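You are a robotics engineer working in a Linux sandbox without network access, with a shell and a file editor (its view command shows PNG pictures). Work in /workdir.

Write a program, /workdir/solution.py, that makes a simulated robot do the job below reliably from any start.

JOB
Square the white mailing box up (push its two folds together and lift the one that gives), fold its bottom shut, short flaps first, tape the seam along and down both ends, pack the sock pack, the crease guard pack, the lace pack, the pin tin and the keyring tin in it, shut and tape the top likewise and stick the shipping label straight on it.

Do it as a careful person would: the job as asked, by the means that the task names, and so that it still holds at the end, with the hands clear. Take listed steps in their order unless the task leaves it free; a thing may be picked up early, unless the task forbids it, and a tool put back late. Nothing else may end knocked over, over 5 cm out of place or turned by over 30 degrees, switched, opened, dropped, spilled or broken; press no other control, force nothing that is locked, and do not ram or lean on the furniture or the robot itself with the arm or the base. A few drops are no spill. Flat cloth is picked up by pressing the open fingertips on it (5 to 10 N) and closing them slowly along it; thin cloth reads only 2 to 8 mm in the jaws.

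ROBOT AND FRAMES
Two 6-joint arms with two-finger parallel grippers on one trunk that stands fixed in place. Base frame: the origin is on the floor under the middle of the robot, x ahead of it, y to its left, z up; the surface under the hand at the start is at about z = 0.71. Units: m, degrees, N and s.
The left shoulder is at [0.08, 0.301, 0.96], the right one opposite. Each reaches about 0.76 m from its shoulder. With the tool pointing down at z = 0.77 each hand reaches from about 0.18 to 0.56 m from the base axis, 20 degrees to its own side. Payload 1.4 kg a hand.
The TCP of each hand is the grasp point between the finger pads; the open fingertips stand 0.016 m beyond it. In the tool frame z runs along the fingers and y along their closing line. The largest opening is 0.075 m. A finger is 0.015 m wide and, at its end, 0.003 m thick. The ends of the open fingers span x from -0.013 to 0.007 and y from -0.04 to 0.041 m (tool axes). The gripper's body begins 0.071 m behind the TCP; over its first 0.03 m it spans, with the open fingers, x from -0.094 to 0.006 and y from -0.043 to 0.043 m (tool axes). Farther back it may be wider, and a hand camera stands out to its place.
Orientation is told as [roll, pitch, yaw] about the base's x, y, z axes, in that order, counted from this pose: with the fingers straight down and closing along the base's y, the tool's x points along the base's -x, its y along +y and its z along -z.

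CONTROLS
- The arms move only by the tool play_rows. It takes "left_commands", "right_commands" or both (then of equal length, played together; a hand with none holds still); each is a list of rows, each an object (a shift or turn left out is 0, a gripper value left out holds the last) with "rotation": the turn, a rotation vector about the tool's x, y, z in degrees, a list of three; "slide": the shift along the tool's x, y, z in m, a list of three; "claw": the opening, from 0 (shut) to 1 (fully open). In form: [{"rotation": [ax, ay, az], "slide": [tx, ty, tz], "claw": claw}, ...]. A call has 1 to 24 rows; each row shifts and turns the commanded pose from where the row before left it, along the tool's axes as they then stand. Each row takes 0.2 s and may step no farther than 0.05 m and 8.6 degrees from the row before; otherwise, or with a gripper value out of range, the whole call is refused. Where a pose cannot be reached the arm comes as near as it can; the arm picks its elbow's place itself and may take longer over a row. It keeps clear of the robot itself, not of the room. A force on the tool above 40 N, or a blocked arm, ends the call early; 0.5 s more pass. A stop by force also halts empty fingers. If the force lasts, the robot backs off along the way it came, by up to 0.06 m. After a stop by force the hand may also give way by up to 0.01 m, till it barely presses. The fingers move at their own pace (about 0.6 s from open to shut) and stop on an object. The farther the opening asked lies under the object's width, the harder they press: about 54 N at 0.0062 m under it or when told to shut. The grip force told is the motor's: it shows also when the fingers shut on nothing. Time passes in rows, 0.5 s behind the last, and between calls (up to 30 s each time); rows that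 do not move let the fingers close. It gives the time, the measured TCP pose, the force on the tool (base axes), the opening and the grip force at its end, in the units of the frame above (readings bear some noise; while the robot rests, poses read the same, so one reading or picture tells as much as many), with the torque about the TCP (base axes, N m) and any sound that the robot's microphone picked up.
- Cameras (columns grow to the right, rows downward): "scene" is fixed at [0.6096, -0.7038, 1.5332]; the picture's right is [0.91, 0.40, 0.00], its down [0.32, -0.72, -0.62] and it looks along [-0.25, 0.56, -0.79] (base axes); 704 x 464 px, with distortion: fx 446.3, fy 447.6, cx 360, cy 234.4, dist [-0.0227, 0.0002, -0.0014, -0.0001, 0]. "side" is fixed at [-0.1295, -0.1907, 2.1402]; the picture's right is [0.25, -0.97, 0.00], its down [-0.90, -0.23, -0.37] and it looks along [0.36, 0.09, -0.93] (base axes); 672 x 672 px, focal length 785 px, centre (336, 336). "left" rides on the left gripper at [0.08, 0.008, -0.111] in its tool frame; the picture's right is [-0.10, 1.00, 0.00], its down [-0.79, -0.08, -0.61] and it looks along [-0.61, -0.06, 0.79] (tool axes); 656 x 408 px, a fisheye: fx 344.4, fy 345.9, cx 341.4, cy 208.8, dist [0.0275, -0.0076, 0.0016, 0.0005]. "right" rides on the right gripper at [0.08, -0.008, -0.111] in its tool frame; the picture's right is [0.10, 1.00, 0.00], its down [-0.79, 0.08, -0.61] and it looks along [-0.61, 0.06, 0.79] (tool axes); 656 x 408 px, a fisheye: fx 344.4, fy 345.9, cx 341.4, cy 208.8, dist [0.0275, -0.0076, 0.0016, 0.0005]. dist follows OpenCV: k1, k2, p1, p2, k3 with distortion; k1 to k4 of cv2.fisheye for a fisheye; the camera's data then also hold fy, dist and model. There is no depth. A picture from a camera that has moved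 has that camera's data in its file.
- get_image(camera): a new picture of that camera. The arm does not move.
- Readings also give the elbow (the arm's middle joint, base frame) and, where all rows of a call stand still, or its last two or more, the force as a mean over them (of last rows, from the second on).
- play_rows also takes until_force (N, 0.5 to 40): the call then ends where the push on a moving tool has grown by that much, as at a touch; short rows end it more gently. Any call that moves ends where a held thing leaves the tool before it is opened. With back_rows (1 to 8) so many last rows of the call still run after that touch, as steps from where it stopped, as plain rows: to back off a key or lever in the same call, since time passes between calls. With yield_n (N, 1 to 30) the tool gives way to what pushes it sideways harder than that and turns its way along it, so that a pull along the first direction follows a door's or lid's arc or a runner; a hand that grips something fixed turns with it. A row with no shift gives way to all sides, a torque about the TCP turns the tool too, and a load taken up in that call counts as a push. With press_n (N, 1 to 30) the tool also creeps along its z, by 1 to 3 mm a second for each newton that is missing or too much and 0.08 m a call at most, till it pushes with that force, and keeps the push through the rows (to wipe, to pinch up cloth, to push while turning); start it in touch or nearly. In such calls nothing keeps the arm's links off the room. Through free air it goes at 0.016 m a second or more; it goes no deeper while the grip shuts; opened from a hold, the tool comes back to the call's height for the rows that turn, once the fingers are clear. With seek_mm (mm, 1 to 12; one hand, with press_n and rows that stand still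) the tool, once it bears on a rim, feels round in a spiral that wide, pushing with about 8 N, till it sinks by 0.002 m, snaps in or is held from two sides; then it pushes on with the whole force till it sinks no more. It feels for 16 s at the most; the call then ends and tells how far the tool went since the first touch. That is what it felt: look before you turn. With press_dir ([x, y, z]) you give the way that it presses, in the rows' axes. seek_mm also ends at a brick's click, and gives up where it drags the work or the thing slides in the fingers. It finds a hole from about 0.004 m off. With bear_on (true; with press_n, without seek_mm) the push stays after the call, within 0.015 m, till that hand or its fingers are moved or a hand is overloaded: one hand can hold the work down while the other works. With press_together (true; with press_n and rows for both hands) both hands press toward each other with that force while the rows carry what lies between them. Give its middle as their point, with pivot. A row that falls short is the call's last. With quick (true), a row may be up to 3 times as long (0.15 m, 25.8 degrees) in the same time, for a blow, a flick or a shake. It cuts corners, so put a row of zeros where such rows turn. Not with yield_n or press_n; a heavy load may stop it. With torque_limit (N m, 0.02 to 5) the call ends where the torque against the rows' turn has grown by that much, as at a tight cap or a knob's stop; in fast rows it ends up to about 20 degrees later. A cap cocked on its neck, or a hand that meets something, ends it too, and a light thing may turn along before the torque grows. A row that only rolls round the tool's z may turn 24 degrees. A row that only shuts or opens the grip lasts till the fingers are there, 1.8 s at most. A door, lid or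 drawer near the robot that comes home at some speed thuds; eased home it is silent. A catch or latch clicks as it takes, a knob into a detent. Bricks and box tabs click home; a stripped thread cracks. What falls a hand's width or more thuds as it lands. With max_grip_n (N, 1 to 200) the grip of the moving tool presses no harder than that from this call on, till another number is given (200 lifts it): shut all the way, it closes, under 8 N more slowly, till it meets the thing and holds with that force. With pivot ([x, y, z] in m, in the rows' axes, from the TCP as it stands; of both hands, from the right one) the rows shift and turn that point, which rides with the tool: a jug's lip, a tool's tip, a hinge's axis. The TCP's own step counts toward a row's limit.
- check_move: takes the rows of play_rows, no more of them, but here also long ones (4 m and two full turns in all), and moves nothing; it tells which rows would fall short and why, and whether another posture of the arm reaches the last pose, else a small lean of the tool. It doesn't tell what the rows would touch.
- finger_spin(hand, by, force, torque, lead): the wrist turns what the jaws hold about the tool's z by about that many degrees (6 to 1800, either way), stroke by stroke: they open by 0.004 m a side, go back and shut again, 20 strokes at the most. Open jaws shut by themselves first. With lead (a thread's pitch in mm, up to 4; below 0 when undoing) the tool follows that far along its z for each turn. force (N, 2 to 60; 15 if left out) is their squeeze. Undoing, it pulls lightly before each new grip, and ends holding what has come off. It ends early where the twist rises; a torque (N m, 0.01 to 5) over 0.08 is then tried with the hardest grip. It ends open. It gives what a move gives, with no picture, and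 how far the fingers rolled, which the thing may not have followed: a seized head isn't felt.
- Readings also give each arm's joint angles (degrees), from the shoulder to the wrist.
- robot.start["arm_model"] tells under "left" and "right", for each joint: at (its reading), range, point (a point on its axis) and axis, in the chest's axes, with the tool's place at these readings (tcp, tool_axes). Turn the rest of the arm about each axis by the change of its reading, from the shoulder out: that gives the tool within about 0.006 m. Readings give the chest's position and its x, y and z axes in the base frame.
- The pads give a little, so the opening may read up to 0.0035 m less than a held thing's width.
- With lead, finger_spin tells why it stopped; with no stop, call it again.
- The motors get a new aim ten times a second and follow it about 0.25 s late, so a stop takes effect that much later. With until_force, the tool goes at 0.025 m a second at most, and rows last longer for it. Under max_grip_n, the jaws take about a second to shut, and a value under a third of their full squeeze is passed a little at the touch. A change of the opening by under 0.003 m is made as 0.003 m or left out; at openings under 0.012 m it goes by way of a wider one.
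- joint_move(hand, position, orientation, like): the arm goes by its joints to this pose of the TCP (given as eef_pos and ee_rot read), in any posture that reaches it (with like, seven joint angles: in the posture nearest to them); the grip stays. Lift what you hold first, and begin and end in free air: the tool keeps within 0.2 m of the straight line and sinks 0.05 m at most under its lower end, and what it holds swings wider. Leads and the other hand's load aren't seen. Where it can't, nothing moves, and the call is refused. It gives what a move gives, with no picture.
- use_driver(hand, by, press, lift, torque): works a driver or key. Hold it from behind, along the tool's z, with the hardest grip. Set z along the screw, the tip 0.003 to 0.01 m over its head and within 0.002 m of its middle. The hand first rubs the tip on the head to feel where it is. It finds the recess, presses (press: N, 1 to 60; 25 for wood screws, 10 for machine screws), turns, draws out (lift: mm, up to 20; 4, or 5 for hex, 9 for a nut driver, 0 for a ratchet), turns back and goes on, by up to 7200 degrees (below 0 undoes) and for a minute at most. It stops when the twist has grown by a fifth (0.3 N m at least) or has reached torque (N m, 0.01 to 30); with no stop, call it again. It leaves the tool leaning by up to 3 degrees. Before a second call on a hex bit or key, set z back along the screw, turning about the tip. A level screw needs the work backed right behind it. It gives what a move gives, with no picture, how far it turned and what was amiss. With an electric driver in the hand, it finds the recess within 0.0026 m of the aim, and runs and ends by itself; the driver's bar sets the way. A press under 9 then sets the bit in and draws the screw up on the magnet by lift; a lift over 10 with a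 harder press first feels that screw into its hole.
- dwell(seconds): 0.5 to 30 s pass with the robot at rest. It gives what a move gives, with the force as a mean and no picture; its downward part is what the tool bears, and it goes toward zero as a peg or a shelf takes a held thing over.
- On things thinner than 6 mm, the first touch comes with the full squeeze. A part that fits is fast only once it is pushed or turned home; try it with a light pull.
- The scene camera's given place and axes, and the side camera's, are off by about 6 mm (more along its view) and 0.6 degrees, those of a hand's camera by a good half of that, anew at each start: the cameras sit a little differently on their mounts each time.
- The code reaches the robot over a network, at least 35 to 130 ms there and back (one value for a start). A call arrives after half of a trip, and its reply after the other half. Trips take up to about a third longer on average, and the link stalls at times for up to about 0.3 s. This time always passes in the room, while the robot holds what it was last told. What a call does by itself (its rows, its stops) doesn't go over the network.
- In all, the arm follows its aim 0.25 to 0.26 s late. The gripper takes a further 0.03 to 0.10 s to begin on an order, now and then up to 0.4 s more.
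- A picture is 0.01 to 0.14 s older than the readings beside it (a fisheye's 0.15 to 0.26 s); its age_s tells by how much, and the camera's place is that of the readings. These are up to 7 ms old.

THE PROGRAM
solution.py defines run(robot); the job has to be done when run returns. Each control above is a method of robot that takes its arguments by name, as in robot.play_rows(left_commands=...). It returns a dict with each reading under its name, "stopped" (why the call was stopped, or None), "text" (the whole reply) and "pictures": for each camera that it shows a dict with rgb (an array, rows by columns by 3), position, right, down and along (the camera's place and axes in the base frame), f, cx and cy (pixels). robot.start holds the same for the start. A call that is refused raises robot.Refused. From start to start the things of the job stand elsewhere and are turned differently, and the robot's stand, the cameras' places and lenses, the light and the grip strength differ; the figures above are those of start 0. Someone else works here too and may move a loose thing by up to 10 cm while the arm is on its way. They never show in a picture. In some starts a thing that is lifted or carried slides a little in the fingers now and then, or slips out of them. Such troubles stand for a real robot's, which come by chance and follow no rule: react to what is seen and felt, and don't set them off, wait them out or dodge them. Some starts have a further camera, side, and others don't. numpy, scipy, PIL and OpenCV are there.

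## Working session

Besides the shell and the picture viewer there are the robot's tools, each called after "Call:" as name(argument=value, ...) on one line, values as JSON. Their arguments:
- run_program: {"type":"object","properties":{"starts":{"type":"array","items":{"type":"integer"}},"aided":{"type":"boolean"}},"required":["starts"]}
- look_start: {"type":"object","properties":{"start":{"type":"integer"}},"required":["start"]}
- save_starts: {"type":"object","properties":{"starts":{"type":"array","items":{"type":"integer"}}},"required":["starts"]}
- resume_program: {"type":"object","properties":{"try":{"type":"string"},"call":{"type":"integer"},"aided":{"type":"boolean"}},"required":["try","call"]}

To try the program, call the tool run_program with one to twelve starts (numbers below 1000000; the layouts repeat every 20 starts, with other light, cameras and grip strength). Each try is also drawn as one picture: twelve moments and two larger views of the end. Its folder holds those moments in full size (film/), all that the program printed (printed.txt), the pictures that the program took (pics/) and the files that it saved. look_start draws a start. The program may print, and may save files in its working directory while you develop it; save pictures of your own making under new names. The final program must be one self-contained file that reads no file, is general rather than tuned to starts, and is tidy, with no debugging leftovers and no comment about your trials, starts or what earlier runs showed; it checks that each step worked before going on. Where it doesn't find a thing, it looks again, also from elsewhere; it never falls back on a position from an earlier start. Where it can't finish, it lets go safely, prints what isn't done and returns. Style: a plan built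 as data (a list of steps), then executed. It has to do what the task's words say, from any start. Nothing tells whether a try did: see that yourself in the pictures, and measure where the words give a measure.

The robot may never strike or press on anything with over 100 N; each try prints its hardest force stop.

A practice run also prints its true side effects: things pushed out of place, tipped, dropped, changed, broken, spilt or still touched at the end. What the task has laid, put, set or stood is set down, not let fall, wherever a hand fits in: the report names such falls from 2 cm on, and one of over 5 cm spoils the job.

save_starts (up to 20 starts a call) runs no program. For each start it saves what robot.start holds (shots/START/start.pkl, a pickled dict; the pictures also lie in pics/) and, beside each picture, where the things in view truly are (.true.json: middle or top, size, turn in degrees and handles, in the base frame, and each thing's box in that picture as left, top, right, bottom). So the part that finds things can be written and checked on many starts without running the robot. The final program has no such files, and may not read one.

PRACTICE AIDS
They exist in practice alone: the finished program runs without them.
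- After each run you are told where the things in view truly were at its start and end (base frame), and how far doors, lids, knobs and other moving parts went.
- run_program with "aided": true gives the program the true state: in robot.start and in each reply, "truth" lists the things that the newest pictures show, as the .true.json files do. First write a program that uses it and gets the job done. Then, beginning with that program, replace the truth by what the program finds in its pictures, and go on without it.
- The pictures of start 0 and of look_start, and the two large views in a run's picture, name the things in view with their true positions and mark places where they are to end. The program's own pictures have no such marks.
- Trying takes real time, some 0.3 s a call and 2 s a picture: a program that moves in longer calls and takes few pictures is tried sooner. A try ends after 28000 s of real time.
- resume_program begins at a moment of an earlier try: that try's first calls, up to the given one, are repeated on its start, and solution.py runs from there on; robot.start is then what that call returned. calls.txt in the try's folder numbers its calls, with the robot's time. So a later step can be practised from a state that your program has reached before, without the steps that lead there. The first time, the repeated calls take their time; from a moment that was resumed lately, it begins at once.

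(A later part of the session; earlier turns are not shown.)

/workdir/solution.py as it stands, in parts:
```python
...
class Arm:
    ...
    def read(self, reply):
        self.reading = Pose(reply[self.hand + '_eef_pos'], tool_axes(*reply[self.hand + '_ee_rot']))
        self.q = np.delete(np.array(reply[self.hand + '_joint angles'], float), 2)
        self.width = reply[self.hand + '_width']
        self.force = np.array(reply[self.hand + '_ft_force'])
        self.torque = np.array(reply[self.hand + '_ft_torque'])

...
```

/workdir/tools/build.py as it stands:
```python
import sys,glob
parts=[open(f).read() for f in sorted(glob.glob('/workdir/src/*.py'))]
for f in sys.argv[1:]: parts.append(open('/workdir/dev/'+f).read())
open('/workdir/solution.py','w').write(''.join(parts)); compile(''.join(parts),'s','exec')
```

```bash
cd /workdir && wc -l src/*.py dev/hooks.py dev/full.py && python3 tools/build.py hooks.py full.py && python3 -c "import ast;ast.parse(open('solution.py').read())" && cat dev/full.py && cat dev/hooks.py
```

```text
   286 src/10_kinematics.py
   214 src/20_cameras.py
   201 src/30_body.py
   173 src/40_room.py
   165 src/50_moves.py
    47 src/52_sight.py
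     9 src/53_find.py
   191 src/55_square.py
   114 src/60_box.py
   139 src/62_flaps.py
   195 src/65_tape.py
   144 src/70_pack.py
    75 src/75_label.py
   106 src/90_plan.py
   187 dev/hooks.py
     1 dev/full.py
  2247 total
def run(robot): play_plan(robot)

# ================= DEV ONLY
import os,sys,pickle,time,glob,json,traceback
np.set_printoptions(precision=3,suppress=True,linewidth=200)
_G=globals()
class _P(pickle.Pickler):
    def persistent_id(s,o):
        if isinstance(o,type) and _G.get(o.__name__) is o and o.__module__==_P.__module__: return o.__name__
class _U(pickle.Unpickler):
    def persistent_load(s,n): return _G[n]
def pdump(o,f):
    with open(f,'wb') as h: _P(h).dump(o)
def pload(f):
    with open(f,'rb') as h: return _U(h).load()
class Spy:
    def __init__(s,robot):
        s.r=robot; s.start=robot.start; s.Refused=robot.Refused; s.last=robot.start; s.truth={}; s.n=0; s.note(robot.start); s.body=None; s.extra={}
        s.log='/workdir/state/%d_%d.log'%(time.time(),os.getpid())
    def __reduce__(s): return (dict,())
    def note(s,r):
        for t in r.get('truth') or []: s.truth[t['name'].replace('white mailing ','')]=t
    def __getattr__(s,name):
        f=getattr(s.r,name)
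        def g(**kw):
            r=f(**kw); s.note(r); s.n+=1
            if 'time' in r:
                s.last=r
                if s.body is not None: s.dump()
            ex={k:v for k,v in r.items() if not(k.endswith(('_eef_pos','_ee_rot','_ft_force','_ft_torque','_width','_grip_force','_joint angles','_elbow','_mean force')) or k in('stopped','text','time','truth','pictures','chest position','chest axes','taken') or 'allow a turn' in k or (k,str(v))==('heard','rip') or k in('stops so far','head pan, tilt'))}
            if ex or r.get('stopped'): print('  !!',s.n,r.get('time'),name,ex,r.get('stopped'))
            return r
        return g
    def dump(s):
        import io
        b=io.BytesIO(); _P(b).dump((s.body,s.extra)); r=s.last
        with open(s.log,'ab') as h: pickle.dump((np.r_[r['left_eef_pos'],r['right_eef_pos']],r['time'],s.n,b.getvalue()),h)
def load_state(spy):
    import io
    best=None; here=np.r_[spy.start['left_eef_pos'],spy.start['right_eef_pos']]
    for f in sorted(glob.glob('/workdir/state/*.log'))[::-1][:60]:
        with open(f,'rb') as h:
            while True:
                try: p,t,n,b=pickle.load(h)
                except Exception: break
                d=np.abs(p-here).max()+abs(t-spy.start['time'])*1e-3
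                if best is None or d<=best[0]-(0 if best[3]==f else 1e-9): best=(d,n,b,f)
        if best and best[0]<3e-4: break
    if best is None or best[0]>0.008: body,extra,n=pload(glob.glob('/workdir/state/*_t64.pkl')[0])[0],{},41; assert abs(spy.start['time']-64)<1,best and best[0]
    else: body,extra=_U(io.BytesIO(best[2])).load(); n=best[1]
    body.sounds=[]; body.robot=spy; spy.n=n; spy.body=body; spy.extra=extra
    for a in body.arms.values(): a.read(spy.start)
    print('== RESUMED',n); return body,extra
def crop(v,c,half=60,s=5,g=0.7,step=10):
    x0,y0=int(c[0]-half),int(c[1]-half)
    M=np.array([[s,0,-x0*s],[0,s,-y0*s]],float)
    im=cv2.warpAffine(cv2.cvtColor(v.rgb,cv2.COLOR_RGB2BGR),M,(2*half*s,2*half*s),flags=cv2.INTER_CUBIC); im=(255*(im/255.)**g).astype(np.uint8)
    for k in range(-(-x0//step)*step,x0+2*half,step): cv2.line(im,((k-x0)*s,0),((k-x0)*s,6),(0,255,255)); k%(2*step) or cv2.putText(im,str(k),((k-x0)*s-12,18),0,0.4,(0,255,255))
    for k in range(-(-y0//step)*step,y0+2*half,step): cv2.line(im,(0,(k-y0)*s),(6,(k-y0)*s),(0,255,255)); k%(2*step) or cv2.putText(im,str(k),(8,(k-y0)*s+4),0,0.4,(0,255,255))
    return im,(lambda p:tuple(np.round((np.array(p)-[x0,y0])*s).astype(int).tolist()))
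def tri(obs):
    A=np.zeros((3,3));b=np.zeros(3)
    for v,px in obs:
        r=v.pose.R@v.bearings(np.array(px,float)); P=np.eye(3)-np.outer(r,r); A+=P; b+=P@v.pose.p
    p=np.linalg.solve(A,b); return p,[np.linalg.norm(v.project(p)-px).round(1) for v,px in obs]
SIDES={'left':(1,0),'right':(-1,0),'front':(0,-1),'back':(0,1)}
def truth_box(T,guess=None,say=True):
    T={k:t for k,t in T.items()}; obs=[]; box=Box(Pose())
    for n in ('box right wall','box left wall'):
        if n in T: box.corner=180-T[n]['now']
    if 'box back wall' in T: box.corner=T['box back wall']['now']
    if guess is not None: box.flaps=dict(guess.flaps)
    for n,sd in SIDES.items():
        k='box' if n=='front' else f'box {n} wall'
        if k in T: obs.append((box.wall(sd)[0](CARD/2*Y),T[k]['centre']))
        for e,en in ((-1,'bottom'),(1,'top')):
            k=f'box {n} {en} flap'
            if k in T: box.flaps[sd,e]=T[k]['now']; obs.append((box.flap(sd,e)((0,0,FLAP/2)),T[k]['centre']))
    a,b=(np.array(v) for v in zip(*obs)); r,rs=Rotation.align_vectors(b-b.mean(0),a-a.mean(0)); R=r.as_matrix()
    box.pose=Pose(b.mean(0)-R@a.mean(0),R)
    if say: print('   box',box.pose.p,'u',R[:,0].round(2),'w',R[:,2].round(2),'yaw %.1f corner %.1f'%(heading(R[:,0]),box.corner),'fit mm %.1f/%d'%(np.abs(box.pose(a)-b).max()*1000,len(a)),*[e+':'+','.join('%.0f'%box.flaps[sd,k] for sd in SIDES.values()) for e,k in(('B',-1),('T',1))])
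    return box

DEV={}
def fmt(a):
    if isinstance(a,(float,np.floating)): return '%.4g'%a
    return str(a)
def note(*a,look=0,cams=('scene',),verbose=0):
    if 'spy' in DEV: print(DEV['spy'].n,*map(fmt,a),file=open('notes.txt','a'))
    if 'spy' not in DEV or verbose>DEV.get('v',0) or a[0] in('posture','clamp','packing') and a[-1]>0: return
    print('   ',*map(fmt,a),flush=True)
    if look: glance(DEV['bench'])
def contacts(tag): pass
def begin(bench,aim):
    DEV['aim']=aim
    if 'spy' in DEV: mark(bench.body,aim.replace(' ','_')+'#%d'%bench.attempt)
def mark(body,tag): body.robot.dump(); print('== MARK',tag,'call',body.robot.n,'time',body.robot.last['time'],'cpu %.0f'%time.process_time(),flush=True)
LEAFLET_PARTS0=[Block(Pose(R=ry(32))@Pose((0.05,0,0.15)),(0.1,0.42,0.3))]
def true_thing(name,T,belief=None):
    """what the truth says, in the program's terms"""
    flat=lambda t,turn_by:Pose(t['centre'],rz(t['yaw']+turn_by))
    if name=='box':
        b=truth_box(T,say=False); sx=np.sign(b.pose.R[1,0]); sz=belief.top_end if belief else 1; sy=sx*sz
        o=Box(b.pose@Pose(R=np.diag([sx,sy,sz])),90+sz*(b.corner-90)); o.top_end=sz; names={v:k for k,v in SIDES.items()}
        for (side,end) in o.flaps:
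            k=((int(sx*side[0]),int(sy*side[1])),int(sz*end))
            o.flaps[side,end]=b.flaps[k] if 'box %s %s flap'%(names[k[0]],'top' if k[1]>0 else 'bottom') in T or not belief else belief.flaps[side,end]
        return o.upright()
    if name==GUN: return Thing(flat(T['red tape gun'],0)@Pose((.0366,.0099,0)),GUN_PARTS)
    if name==FEEDER: return Thing(flat(T['shipping label'],90) if 'shipping label' in T and abs(T['shipping label']['centre'][2]-.791)<.003 else flat(T['label feeder'],90)@Pose((-.026,0,.038)),FEEDER_PARTS)
    if name in GOODS: return Item(flat(T[name],0),GOODS[name].size,GOODS[name].round)
    if name in BOARDS:
        t=T['prize board' if name==BOARDS[0] else 'tan work board']; return Thing(flat(t,0),[Block(Pose(),t['size'])])
    foot=flat(T['mailing box leaflet'],90)@Pose((-.103,0,-.133))
    if name=='leaflet': return Thing(foot,LEAFLET_PARTS0)
    return Thing(Pose((foot.p[0]-.34,0,TABLE)),[block_between((0,-1,-.1),(1,1,0))])
ALL=lambda:('box',GUN,FEEDER,*GOODS,*BOARDS,'leaflet','table')
def brief(name,t):
    s='%s %.3f %.3f %.3f yaw %.1f'%(name,*t.pose.p,heading(t.pose.axis(0)))
    if name=='box': s+=' cor %.0f top %s '%(t.corner,t.top.round(1))+' '.join(','.join('%.0f'%t.flaps[sd,e] for sd in SHORT_SIDES+LONG_SIDES) for e in(1,-1))
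    return s
def directions_for(bench,name):
    if name=='box': return {h:(125*SIDE[h],48) for h in HANDS if not bench.loads[h]}
    if name in GOODS: return {'left':(160,85 if is_packed(name,bench) else 70)}
    return {'right':(170,62)}
class TrueEyes:
    """stand-in for perception: takes the same pictures, believes the truth"""
    def fresh(s): DEV['spy'].truth={}
    def T(s): return DEV['spy'].truth
    def record(s,kind,name,bench,views,true):
        meta=[{k:v for k,v in vars(w).items() if k!='rgb'} for w in views]
        with open('looks.log','ab') as h: _P(h).dump(dict(kind=kind,name=name,aim=DEV.get('aim'),views=meta,things=dict(bench.things),loads=dict(bench.loads),arms=bench.body.arms,true=true,T=dict(s.T()),time=DEV['spy'].last['time']))
    def survey_table(s,bench):
        views=survey(bench.body)+[bench.body.look('scene')]
        T=s.T(); known=pload('/workdir/dev/layout_T.pkl'); far=lambda K:sum(np.linalg.norm(np.subtract(K[n]['centre'],T[n]['centre'])) for n in('box','sock pack','shipping label','lace pack') if n in T and n in K)
        DEV['spy'].truth={**min(known,key=far),**T}
        true={n:true_thing(n,s.T()) for n in ALL()}; s.record('survey',None,bench,views,true)
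        bench.things.update(true); bench.homes={n:t.pose for n,t in true.items()}
    def seen(s,bench,name):
        try: return true_thing(name,s.T(),bench.things[name])
        except Exception as e: note('no truth for',name,repr(e)); return None
    def find(s,bench,name):
        s.fresh(); d=directions_for(bench,name)
        if name=='box' and 'seam' in DEV['aim']: d={h:(112*SIDE[h],35) for h in HANDS}
        views=look_over(bench,bench.things[name].points(),d); t=s.seen(bench,name); s.record('find',name,bench,views,t)
        if t: note('found',brief(name,t),'off %.0f mm %.1f deg'%tuple(np.array(t.pose.gap(bench.things[name].pose))*(1000,1)) if name!='box' or t.top_end==bench.box.top_end else ''); bench.things[name]=t
        if name=='box': bench.taped='seam' in DEV['aim'] and DEV.get('cut')==DEV['aim']
    def confirm(s,bench,name):
        s.fresh(); bench.body.stay(HANDS,rest=1); views=glance(bench); t=s.seen(bench,name); s.record('confirm',name,bench,views,t)
        if t and (np.linalg.norm(t.pose.p-bench.things[name].pose.p)>0.006 or (not getattr(t,'round',0) and abs(wrap(heading(t.pose.axis(0))-heading(bench.things[name].pose.axis(0)),180))>3)):
            note('moved',brief(name,t)); bench.things[name]=t; raise Failed(f'the {name} has been moved')
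    def look_at_grip(s,bench,hand):
        bench.keep_hold(hand); s.fresh(); views=[bench.body.look(hand)]; t=s.T().get('red tape gun'); l=bench.loads[hand]; d=None
        if t: d=(bench.body.pose(hand)@l.grip.inverse()).inverse()(np.array(t['centre']))-(-.0366,-.0099,0)
        s.record('grip',hand,bench,views,d)
        if t: note('grip',hand,(d*1000).round(),t.get('tilt')); bench.load(hand,l._replace(grip=Pose(-d[0]*X)@l.grip))
    def look_at_label(s,bench):
        if 'stick' in DEV['aim']:
            s.find(bench,'box'); t=s.T().get('shipping label')
            if t: p=bench.box.pose.inverse()(t['centre'])-DECK*Z; note('label',(p*1000).round(),wrap(t['yaw']-heading(bench.box.pose.axis(0))+90,180),t['tilt']); bench.labelled=abs(p[2])<.004
        else: s.fresh(); s.record('label',None,bench,glance(bench),None)
_look=Body.look
def _counted(s,name):
    v=_look(s,name); v.index=DEV['pics']=DEV.get('pics',-1)+1; v.state={h:(a.goal.copy(),a.width) for h,a in s.arms.items()}; return v
Body.look=_counted
_tape=tape_seam
def _tape_seam(bench): _tape(bench); DEV['cut']=DEV['aim']
PLAN=[st._replace(act=_tape_seam) if st.act is _tape else st for st in PLAN]
def play_plan(robot,first=None,last=None,eyes=TrueEyes):
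    spy=Spy(robot); aims=[st.aim for st in PLAN]; index=lambda t:next(i for i,a in enumerate(aims) if t in a)
    if robot.start['time']>0.5: body,extra=load_state(spy); bench=extra['bench']; i0=index(first) if first else extra['step']
    else: body=spy.body=Body(spy); bench=spy.extra['bench']=Bench(body); i0=0
    DEV.update(spy=spy,bench=bench,eyes=eyes(),aim='')
    for i in range(i0,index(last)+1 if last else len(PLAN)):
        spy.extra['step']=i
        try: achieve(bench,PLAN[i])
        except Failed as e: print('STOPPED',e); mark(body,'stopped'); return
    if not last: clear_hands(bench)
    mark(body,'end'); print('.\n'*0,end='')
def offline(run_dir,call):
    import io
    t=float([l for l in open(run_dir+'/calls.txt') if l.split()[0]==str(call)][0].split()[1])
    for f in sorted(glob.glob('/workdir/state/*.log'))[::-1]:
        with open(f,'rb') as h:
            while True:
                try: p,tt,n,b=pickle.load(h)
                except Exception: break
                if abs(n-call)<90 and abs(tt-t)<0.051: return _U(io.BytesIO(b)).load()[1]['bench']
```

```bash
cd /workdir && cat src/90_plan.py src/53_find.py src/52_sight.py
```

```text
# ---------------------------------------------------------------- the plan

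class Step(NamedTuple):
    """An aim, the action that reaches it, the look that follows, the test of what was seen, and what must hold before."""
    aim: str
    act: Callable
    look: Callable
    reached: Callable
    needs: tuple = ()
    tries: int = 4


def look_at_box(bench):
    find(bench, 'box')


def look_at_gun(bench):
    if not bench.holder(GUN):
        find(bench, GUN)


def look_at_item(name, bench):
    if bench.holder(name):
        put_item_back(bench)
    find(bench, name)


GUN_HOME = Step('put the tape gun back', return_gun, look_at_gun, gun_is_home)
GUN_READY = Step('take the tape gun', fetch_gun, look_at_gun, lambda bench: bench.holder(GUN) == 'left')
IN_PLACE = Step('set the box on the work spot', shift_box, look_at_box, box_is_placed, (GUN_HOME,))
FLAT_IN_PLACE = Step('draw the flat box to the work spot', drag_box, look_at_box, flat_box_is_placed)
SQUARE = Step('square the box up', square_box, look_at_box, box_is_square, (FLAT_IN_PLACE,), tries=7)
LABEL_READY = Step('take the label', take_label, look_at_label, lambda bench: bench.holder('label'))


def turning(aim, reached, *needs):
    return Step(aim, roll_box, look_at_box, reached, needs, tries=6)


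def taping_steps(end, *before):
    long_flaps = Step(f'fold the long {end} flaps', fold_long_flaps, look_at_box, partial(flaps_are_past, LONG_SIDES, 42), (IN_PLACE, *before))
    tack = Step(f'tack the {end} flaps down', tack_seam, look_at_box, partial(flaps_are_past, LONG_SIDES, 82), (IN_PLACE, GUN_READY))
    return [long_flaps, tack, Step(f'tape the {end} seam', tape_seam, look_at_box, lambda bench: bench.taped, (tack, IN_PLACE, GUN_READY)), GUN_HOME]


PLAN = [
    Step('find the things on the table', survey_table, lambda bench: None, lambda bench: bench.homes, tries=2),
    SQUARE,
    turning('turn the box bottom up', lambda bench: bench.box.top[2] < -0.9, SQUARE),
    Step('fold the short bottom flaps', partial(fold_short_flaps, OVER_BEND), look_at_box, partial(flaps_are_past, SHORT_SIDES, 84), (IN_PLACE,)),
    *taping_steps('bottom'),
    turning('tip the box on its side', lambda bench: bench.box.top[2] > -0.5),
    turning('turn the box top up', lambda bench: bench.box.top[2] > 0.9),
    *(Step(f'pack the {name}', partial(pack, name), partial(look_at_item, name), partial(is_packed, name), (IN_PLACE,), tries=5) for name in GOODS),
    Step('fold the short top flaps', partial(fold_short_flaps, 105.0), look_at_box,
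         lambda bench: flaps_are_past([RIGHT], 84, bench) and flaps_are_past([LEFT], 50, bench), (IN_PLACE,)),
    Step('tuck the far flap over the short ones', tuck_far_flap, look_at_box, partial(flaps_are_past, [FAR], 20), (IN_PLACE,)),
    *taping_steps('top'),
    Step('stick the label on', stick_label, look_at_label, lambda bench: bench.labelled, (IN_PLACE, LABEL_READY), tries=3),
]


def achieve(bench, step):
    """Act and look until the step's aim is seen to be reached."""
    for attempt in range(step.tries):
        if step.reached(bench):
            return
        for need in step.needs:
            achieve(bench, need)
        bench.attempt = attempt
        begin(bench, step.aim) #DEV
        try:
            step.act(bench)
        except Failed as trouble:
            print(f'{step.aim}: {trouble}')
            bench.back_off()
        step.look(bench)
    if not step.reached(bench):
        raise Failed(f'could not {step.aim}')


def clear_hands(bench):
    """Set down what the hands still hold, and take them away from the work."""
    for attempt in range(2):
        with suppress(Failed):
            if attempt:
                bench.back_off()
            if bench.holder(GUN):
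                return_gun(bench)
            if bench.loads['left']:
                put_item_back(bench)
            bench.retire()
            return


def run(robot):
    bench = Bench(Body(robot))
    for done, step in enumerate(PLAN):
        try:
            achieve(bench, step)
        except (Failed, robot.Refused) as trouble:
            print(f'Stopped: {trouble}. Not done: {"; ".join(rest.aim for rest in PLAN[done:])}.')
            break
    clear_hands(bench)


# ---------------------------------------------------------------- finding things (stand-in)

def survey_table(bench): return DEV['eyes'].survey_table(bench)
def find(bench, name): return DEV['eyes'].find(bench, name)
def confirm(bench, name): return DEV['eyes'].confirm(bench, name)
def look_at_label(bench): return DEV['eyes'].look_at_label(bench)
def look_at_grip(bench, hand): return DEV['eyes'].look_at_grip(bench, hand)


# ---------------------------------------------------------------- looking at things

def viewpoint(bench, hand, points, azimuth, elevation, others):
    """A free pose from which the hand's camera sees most of the points, from about this direction."""
    arm, lens, blocks = bench.body.arms[hand], bench.body.lenses[hand], bench.obstacles()
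    centre = (points.min(axis=0) + points.max(axis=0)) / 2
    distance = 0.14 + 1.2 * np.linalg.norm(points - centre, axis=1).max()
    mask = lens.open_mask().astype(np.float32) / 255

    def cameras(rows):
        around, above, farther, roll, across, down = np.moveaxis(rows, -1, 0)
        back = rz(azimuth + around) @ ry(-elevation - above)
        return Pose(centre + times(distance + farther, back[..., 0]), back @ ry(-90) @ rz(roll) @ ry(across) @ rx(down))

    def score(rows):
        camera = cameras(rows[:, None])
        q = arm.roughly(camera[:, 0] @ arm.mount.inverse())
        balls = bench.balls(hand, q, 0.075)
        room = np.min([joint_margin(q) / 8, balls.clear_of(blocks) / 0.045, balls.apart_from(others) / 0.06], axis=0)
        seen = sample(mask, lens.pixels(camera.inverse()(points))).mean(axis=1)
        return 2 * np.minimum(room, 1) + seen - np.abs(rows[:, :3]) @ vec(0.004, 0.006, 1.5) - np.abs(q - arm.goal).max(axis=1) / 1000

    high = vec(50, 25, 0.08, 180, 35, 25)
    best, quality = search(score, -high, high, count=200)
    note('viewpoint', hand, best.round(2), quality, verbose=1) #DEV
    if quality < 1:
        raise Failed(f'the {hand} hand finds no place to look from')
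    return cameras(best) @ arm.mount.inverse()


def look_over(bench, points, directions):
    """Bring hands to where they see the points from their directions (azimuth, elevation), and take pictures."""
    points, targets = points[::1 + len(points) // 60], {}
    standing = {hand: bench.balls(hand) for hand in HANDS}
    for hand, direction in directions.items():
        other = OTHER[hand]
        idle = bench.balls(other, bench.body.arms[other].roughly(placed(other, *REST)))
        targets[hand] = viewpoint(bench, hand, points, *direction, idle if other in directions and other not in targets else standing[other])
        standing[hand] = bench.balls(hand, bench.body.arms[hand].roughly(targets[hand]))
    bench.travel(targets, claw=0.075, rest=3)
    return glance(bench, [*directions])


def glance(bench, hands=HANDS):
    return [bench.body.look(name) for name in (*hands, 'scene')]
```

Call:
run_program(starts=[101,102,103,105,106,107,109,110,112,113,115,117], aided=true)

```text
start 101: the program ran to its end; ended at 1057 s after 669 calls; force stops 0; side effects: sock pack was let fall 4 cm into its place; picture: runs/085_start101/film.png
truly, at the start (base frame, m): white mailing box middle [0.339, -0.001, 0.712], turned -105.0 degrees; sock pack middle [0.431, 0.329, 0.735], turned -93.0 degrees; white mailing box inside top [0.296, 0.011, 0.798], turned -105.0 degrees; crease guard pack middle [0.336, 0.339, 0.733], turned -93.0 degrees; lace pack middle [0.247, 0.348, 0.729], turned -93.0 degrees; pin tin middle [0.385, 0.211, 0.729], turned -93.0 degrees; keyring tin middle [0.271, 0.221, 0.727], turned -93.0 degrees; shipping label middle [0.363, -0.593, 0.791], turned -88.0 degrees; white mailing box left wall middle [0.348, 0.033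, 0.719], turned to 2.0 degrees (shut 90.0, open 0.0); white mailing box back wall middle [0.296, -0.165, 0.722], turned to 178.0 degrees (shut 90.0, open 0.0); white mailing box front top flap middle [0.43, -0.025, 0.712], turned to 0.0 degrees (shut 90.0, open 0.0); prize board middle [0.334, 0.289, 0.713], turned -93.0 degrees; white mailing box front bottom flap middle [0.249, 0.023, 0.712], turned to 0.0 degrees (shut 90.0, open 0.0); white mailing box left top flap middle [0.435, 0.01, 0.719], turned to 0.0 degrees (shut 90.0, open 0.0); white mailing box left bottom flap middle [0.261, 0.056, 0.719], turned to 0.0 degrees (shut 90.0, open 0.0); white mailing box back top flap middle [0.387, -0.189, 0.722], turned to 0.0 degrees (shut 90.0, open 0.0)
truly, at the end (base frame, m): white mailing box middle [0.44, -0.024, 0.762], turned -94.0 degrees; sock pack middle [0.342, 0.0, 0.736], turned 86.0 degrees; white mailing box inside top [0.353, -0.019, 0.718], turned -94.0 degrees; crease guard pack middle [0.336, 0.339, 0.733], turned -93.0 degrees; lace pack middle [0.247, 0.348, 0.729], turned -93.0 degrees; pin tin middle [0.386, 0.213, 0.729], turned -93.0 degrees; keyring tin middle [0.271, 0.221, 0.727], turned -93.0 degrees; shipping label middle [0.363, -0.593, 0.791], turned -88.0 degrees; prize board middle [0.334, 0.289, 0.713], turned -93.0 degrees; red t-shirt middle [0.474, 0.579, 0.75], its own corners (two of the hem, then the upper outer ends) [[0.555, 0.534, 0.716], [0.387, 0.509, 0.726], [0.41, 0.566, 0.715], [0.51, 0.579, 0.715]], the middle of its top edge [0.387, 0.639, 0.72], 19% lying open; red tape gun middle [0.355, -0.448, 0.745], turned 2.0 degrees; white mailing box left top flap middle [0.361, 0.1, 0.852], turned to 1.3 degrees (shut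 90.0, open 0.0); white mailing box left wall middle [0.361, 0.101, 0.762], turned to 88.8 degrees (shut 90.0, open 0.0); tan work board middle [0.356, -0.522, 0.713], turned -88.0 degrees; label feeder middle [0.389, -0.593, 0.753], turned -88.0 degrees; white mailing box left bottom flap middle [0.359, 0.058, 0.716], turned to 89.8 degrees (shut 90.0, open 0.0)
truly, parts that move: white mailing box left wall turns from 90 (shut) to 0 (open) degrees: 2 at the start, 2 to 135 on the way, 88.8 at the end; white mailing box back wall turns from 90 (shut) to 0 (open) degrees: 178 at the start, 45 to 178 on the way, 91.2 at the end; white mailing box front top flap turns from 90 (shut) to 0 (open) degrees: 0 at the start, -1.3 to 6.6 on the way, 0.7 at the end; white mailing box front bottom flap turns from 90 (shut) to 0 (open) degrees: 0 at the start, -1 to 90.3 on the way, 90.1 at the end; white mailing box left top flap turns from 90 (shut) to 0 (open) degrees: 0 at the start, 0 to 4 on the way, 1.3 at the end; white mailing box left bottom flap turns from 90 (shut) to 0 (open) degrees: 0 at the start, 0 to 150 on the way, 89.8 at the end; white mailing box back top flap turns from 90 (shut) to 0 (open) degrees: 0 at the start, -0.2 to 1 on the way, 1 at the end; white mailing box right top flap turns from 90 (shut) to 0 (open) degrees: -0 at the start, -0 to 0.1 on the way, 0.1 at the end
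eard': 'snap'} None
    found box 0.347 -0.038 0.847 yaw 93.5 cor 89 top [ 0. -0. -1.] 91,90,90,90 0,0,0,0 off 2 mm 0.9 deg
== MARK put_the_tape_gun_back#0 call 524 time 818.5 cpu 62
    grip left [-2. -3. -2.] 94
    grip right [ 5. -1. -5.] 1
    found tape gun 0.391 -0.437 0.745 yaw 2.0 off 3 mm 0.0 deg
== MARK tip_the_box_on_its_side#0 call 556 time 884.6 cpu 69
    found box 0.333 -0.018 0.799 yaw 84.4 cor 89 top [-1.   0.1  0. ] 90,90,90,90 0,0,1,0 off 32 mm 3.8 deg
== MARK turn_the_box_top_up#0 call 578 time 922.8 cpu 75
    found box 0.353 -0.020 0.762 yaw 86.3 cor 91 top [0. 0. 1.] 1,0,1,1 90,90,90,90 off 12 mm 2.0 deg
== MARK pack_the_sock_pack#0 call 600 time 964.7 cpu 85
    laid 0.0512 [13.055  4.84  40.712]
    found sock pack 0.342 0.000 0.736 yaw 86.0 off 13 mm 1.4 deg
== MARK pack_the_crease_guard_pack#0 call 639 time 1022.3 cpu 89
    packing crease guard pack [172.8   7.8   0.3  -0.   -0.1  -1.   -6.4  -0.4   0.   10.2] -2.18
pack the crease guard pack: no way to take the crease guard pack and lay it in the box
    found crease guard pack 0.336 0.339 0.733 yaw -93.0 off 0 mm 0.0 deg
== MARK pack_the_crease_guard_pack#1 call 645 time 1033.3 cpu 92
    packing crease guard pack [172.8   7.8   0.3  -0.   -0.1  -1.   -6.4  -0.4   0.   10.2] -2.18
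pack the crease guard pack: no way to take the crease guard pack and lay it in the box
    found crease guard pack 0.336 0.339 0.733 yaw -93.0 off 0 mm 0.0 deg
== MARK pack_the_crease_guard_pack#2 call 651 time 1039.3 cpu 93
    packing crease guard pack [172.8   7.8   0.3  -0.   -0.1  -1.   -6.4  -0.4   0.   10.2] -2.18
pack the crease guard pack: no way to take the crease guard pack and lay it in the box
    found crease guard pack 0.336 0.339 0.733 yaw -93.0 off 0 mm 0.0 deg
== MARK pack_the_crease_guard_pack#3 call 657 time 1045.3 cpu 94
    packing crease guard pack [172.8   7.8   0.3  -0.   -0.1  -1.   -6.4  -0.4   0.   10.2] -2.18
pack the crease guard pack: no way to take the crease guard pack and lay it in the box
    found crease guard pack 0.336 0.339 0.733 yaw -93.0 off 0 mm 0.0 deg
== MARK pack_the_crease_guard_pack#4 call 663 time 1051.3 cpu 95
    packing crease guard pack [172.8   7.8   0.3  -0.   -0.1  -1.   -6.4  -0.4   0.   10.2] -2.18
pack the crease guard pack: no way to take the crease guard pack and lay it in the box
    found crease guard pack 0.336 0.339 0.733 yaw -93.0 off 0 mm 0.0 deg
STOPPED could not pack the crease guard pack
== MARK stopped call 669 time 1057.4 cpu 96

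start 102: the program ran to its end; ended at 218 s after 167 calls; force stops 0; side effects: none; picture: runs/085_start102/film.png
truly, at the start (base frame, m): white mailing box middle [0.308, 0.095, 0.712], turned -96.0 degrees; sock pack middle [0.445, 0.42, 0.735], turned -90.0 degrees; white mailing box inside top [0.264, 0.099, 0.798], turned -96.0 degrees; crease guard pack middle [0.35, 0.425, 0.733], turned -90.0 degrees; lace pack middle [0.26, 0.43, 0.729], turned -90.0 degrees; pin tin middle [0.405, 0.3, 0.729], turned -90.0 degrees; keyring tin middle [0.29, 0.305, 0.727], turned -90.0 degrees; shipping label middle [0.37, -0.462, 0.791], turned -90.0 degrees; white mailing box front bottom flap middle [0.215, 0.104, 0.712], turned to 0.0 degrees (shut 90.0, open 0.0); white mailing box left wall middle [0.312, 0.129, 0.719], turned to 2.0 degrees (shut 90.0, open 0.0); white mailing box back wall middle [0.291, -0.075, 0.722], turned to 178.0 degrees (shut 90.0, open 0.0); white mailing box left bottom flap middle [0.222, 0.138, 0.719], turned to 0.0 degrees (shut 90.0, open 0.0); white mailing box back bottom flap middle [0.198, -0.065, 0.722], turned to 0.0 degrees (shut 90.0, open 0.0); white mailing box front top flap middle [0.402, 0.085, 0.712], turned to 0.0 degrees (shut 90.0, open 0.0); white mailing box left top flap middle [0.401, 0.12, 0.719], turned to 0.0 degrees (shut 90.0, open 0.0); white mailing box back top flap middle [0.385, -0.084, 0.722], turned to 0.0 degrees (shut 90.0, open 0.0)
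truly, at the end (base frame, m): white mailing box middle [0.329, 0.084, 0.712], turned -87.0 degrees; sock pack middle [0.445, 0.42, 0.735], turned -90.0 degrees; white mailing box inside top [0.284, 0.082, 0.798], turned -87.0 degrees; crease guard pack middle [0.35, 0.425, 0.733], turned -90.0 degrees; lace pack middle [0.26, 0.43, 0.729], turned -90.0 degrees; pin tin middle [0.405, 0.3, 0.729], turned -90.0 degrees; keyring tin middle [0.29, 0.305, 0.727], turned -90.0 degrees; shipping label middle [0.37, -0.462, 0.791], turned -90.0 degrees; white mailing box left bottom flap middle [0.237, 0.114, 0.719], turned to 0.0 degrees (shut 90.0, open 0.0); white mailing box left wall middle [0.327, 0.119, 0.719], turned to 2.0 degrees (shut 90.0, open 0.0); white mailing box front bottom flap middle [0.235, 0.079, 0.712], turned to 0.0 degrees (shut 90.0, open 0.0); white mailing box left top flap middle [0.417, 0.124, 0.718], turned to 0.2 degrees (shut 90.0, open 0.0); prize board middle [0.35, 0.375, 0.713], turned -90.0 degrees; white mailing box back bottom flap middle [0.245, -0.091, 0.722], turned to 0.0 degrees (shut 90.0, open 0.0); white mailing box front top flap middle [0.423, 0.09, 0.712], turned to 0.1 degrees (shut 90.0, open 0.0); white mailing box right bottom flap middle [0.251, -0.125, 0.715], turned to 0.0 degrees (shut 90.0, open 0.0)
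truly, parts that move: white mailing box front bottom flap turns from 90 (shut) to 0 (open) degrees: 0 at the start, 0 to 0 on the way, 0 at the end; white mailing box left wall turns from 90 (shut) to 0 (open) degrees: 2 at the start, 2 to 2 on the way, 2 at the end; white mailing box back wall turns from 90 (shut) to 0 (open) degrees: 178 at the start, 178 to 178 on the way, 178 at the end; white mailing box left bottom flap turns from 90 (shut) to 0 (open) degrees: 0 at the start, 0 to 0 on the way, 0 at the end; white mailing box back bottom flap turns from 90 (shut) to 0 (open) degrees: 0 at the start, 0 to 0 on the way, 0 at the end; white mailing box front top flap turns from 90 (shut) to 0 (open) degrees: 0 at the start, 0 to 0.1 on the way, 0.1 at the end; white mailing box left top flap turns from 90 (shut) to 0 (open) degrees: 0 at the start, 0 to 0.2 on the way, 0.2 at the end; white mailing box back top flap turns from 90 (shut) to 0 (open) degrees: 0 at the start, 0 to 0.4 on the way, 0.4 at the end
== MARK find_the_things_on_the_table#0 call 0 time 0.0 cpu 0
== MARK draw_the_flat_box_to_the_work_spot#0 call 34 time 56.0 cpu 4
    found box 0.331 -0.004 0.717 yaw 97.7 cor 178 top [ 1.   0.1 -0. ] 0,-0,0,0 0,-0,0,0 off 3 mm 1.8 deg
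== MARK square_the_box_up#0 call 53 time 81.2 cpu 5
    touch 1.886e-05 0.001105
    press 11 0.02339 0.3 0.5
square the box up: the fingertips slipped off the folds
    found box 0.334 -0.018 0.717 yaw 98.3 cor 178 top [ 1.   0.1 -0. ] 0,-0,0,0 0,0,0,-0 off 14 mm 0.6 deg
== MARK draw_the_flat_box_to_the_work_spot#0 call 91 time 128.7 cpu 6
    found box 0.334 0.001 0.717 yaw 93.4 cor 178 top [ 1.   0.1 -0. ] 0,-0,0,0 0,0,0,0 off 3 mm 2.6 deg
== MARK draw_the_flat_box_to_the_work_spot#1 call 110 time 150.0 cpu 7
    found box 0.334 -0.002 0.717 yaw 91.4 cor 178 top [ 1.  0. -0.] 0,-0,0,0 0,0,0,0 off 0 mm 4.5 deg
== MARK draw_the_flat_box_to_the_work_spot#2 call 129 time 172.3 cpu 7
    found box 0.334 -0.001 0.717 yaw 92.8 cor 178 top [ 1.  0. -0.] 0,-0,0,0 0,0,0,0 off 1 mm 3.1 deg
== MARK draw_the_flat_box_to_the_work_spot#3 call 148 time 194.9 cpu 8
    found box 0.334 -0.001 0.717 yaw 93.2 cor 178 top [ 1.   0.1 -0. ] 0,-0,0,0 0,0,0,0 off 1 mm 2.7 deg
STOPPED could not draw the flat box to the work spot
== MARK stopped call 167 time 217.4 cpu 9

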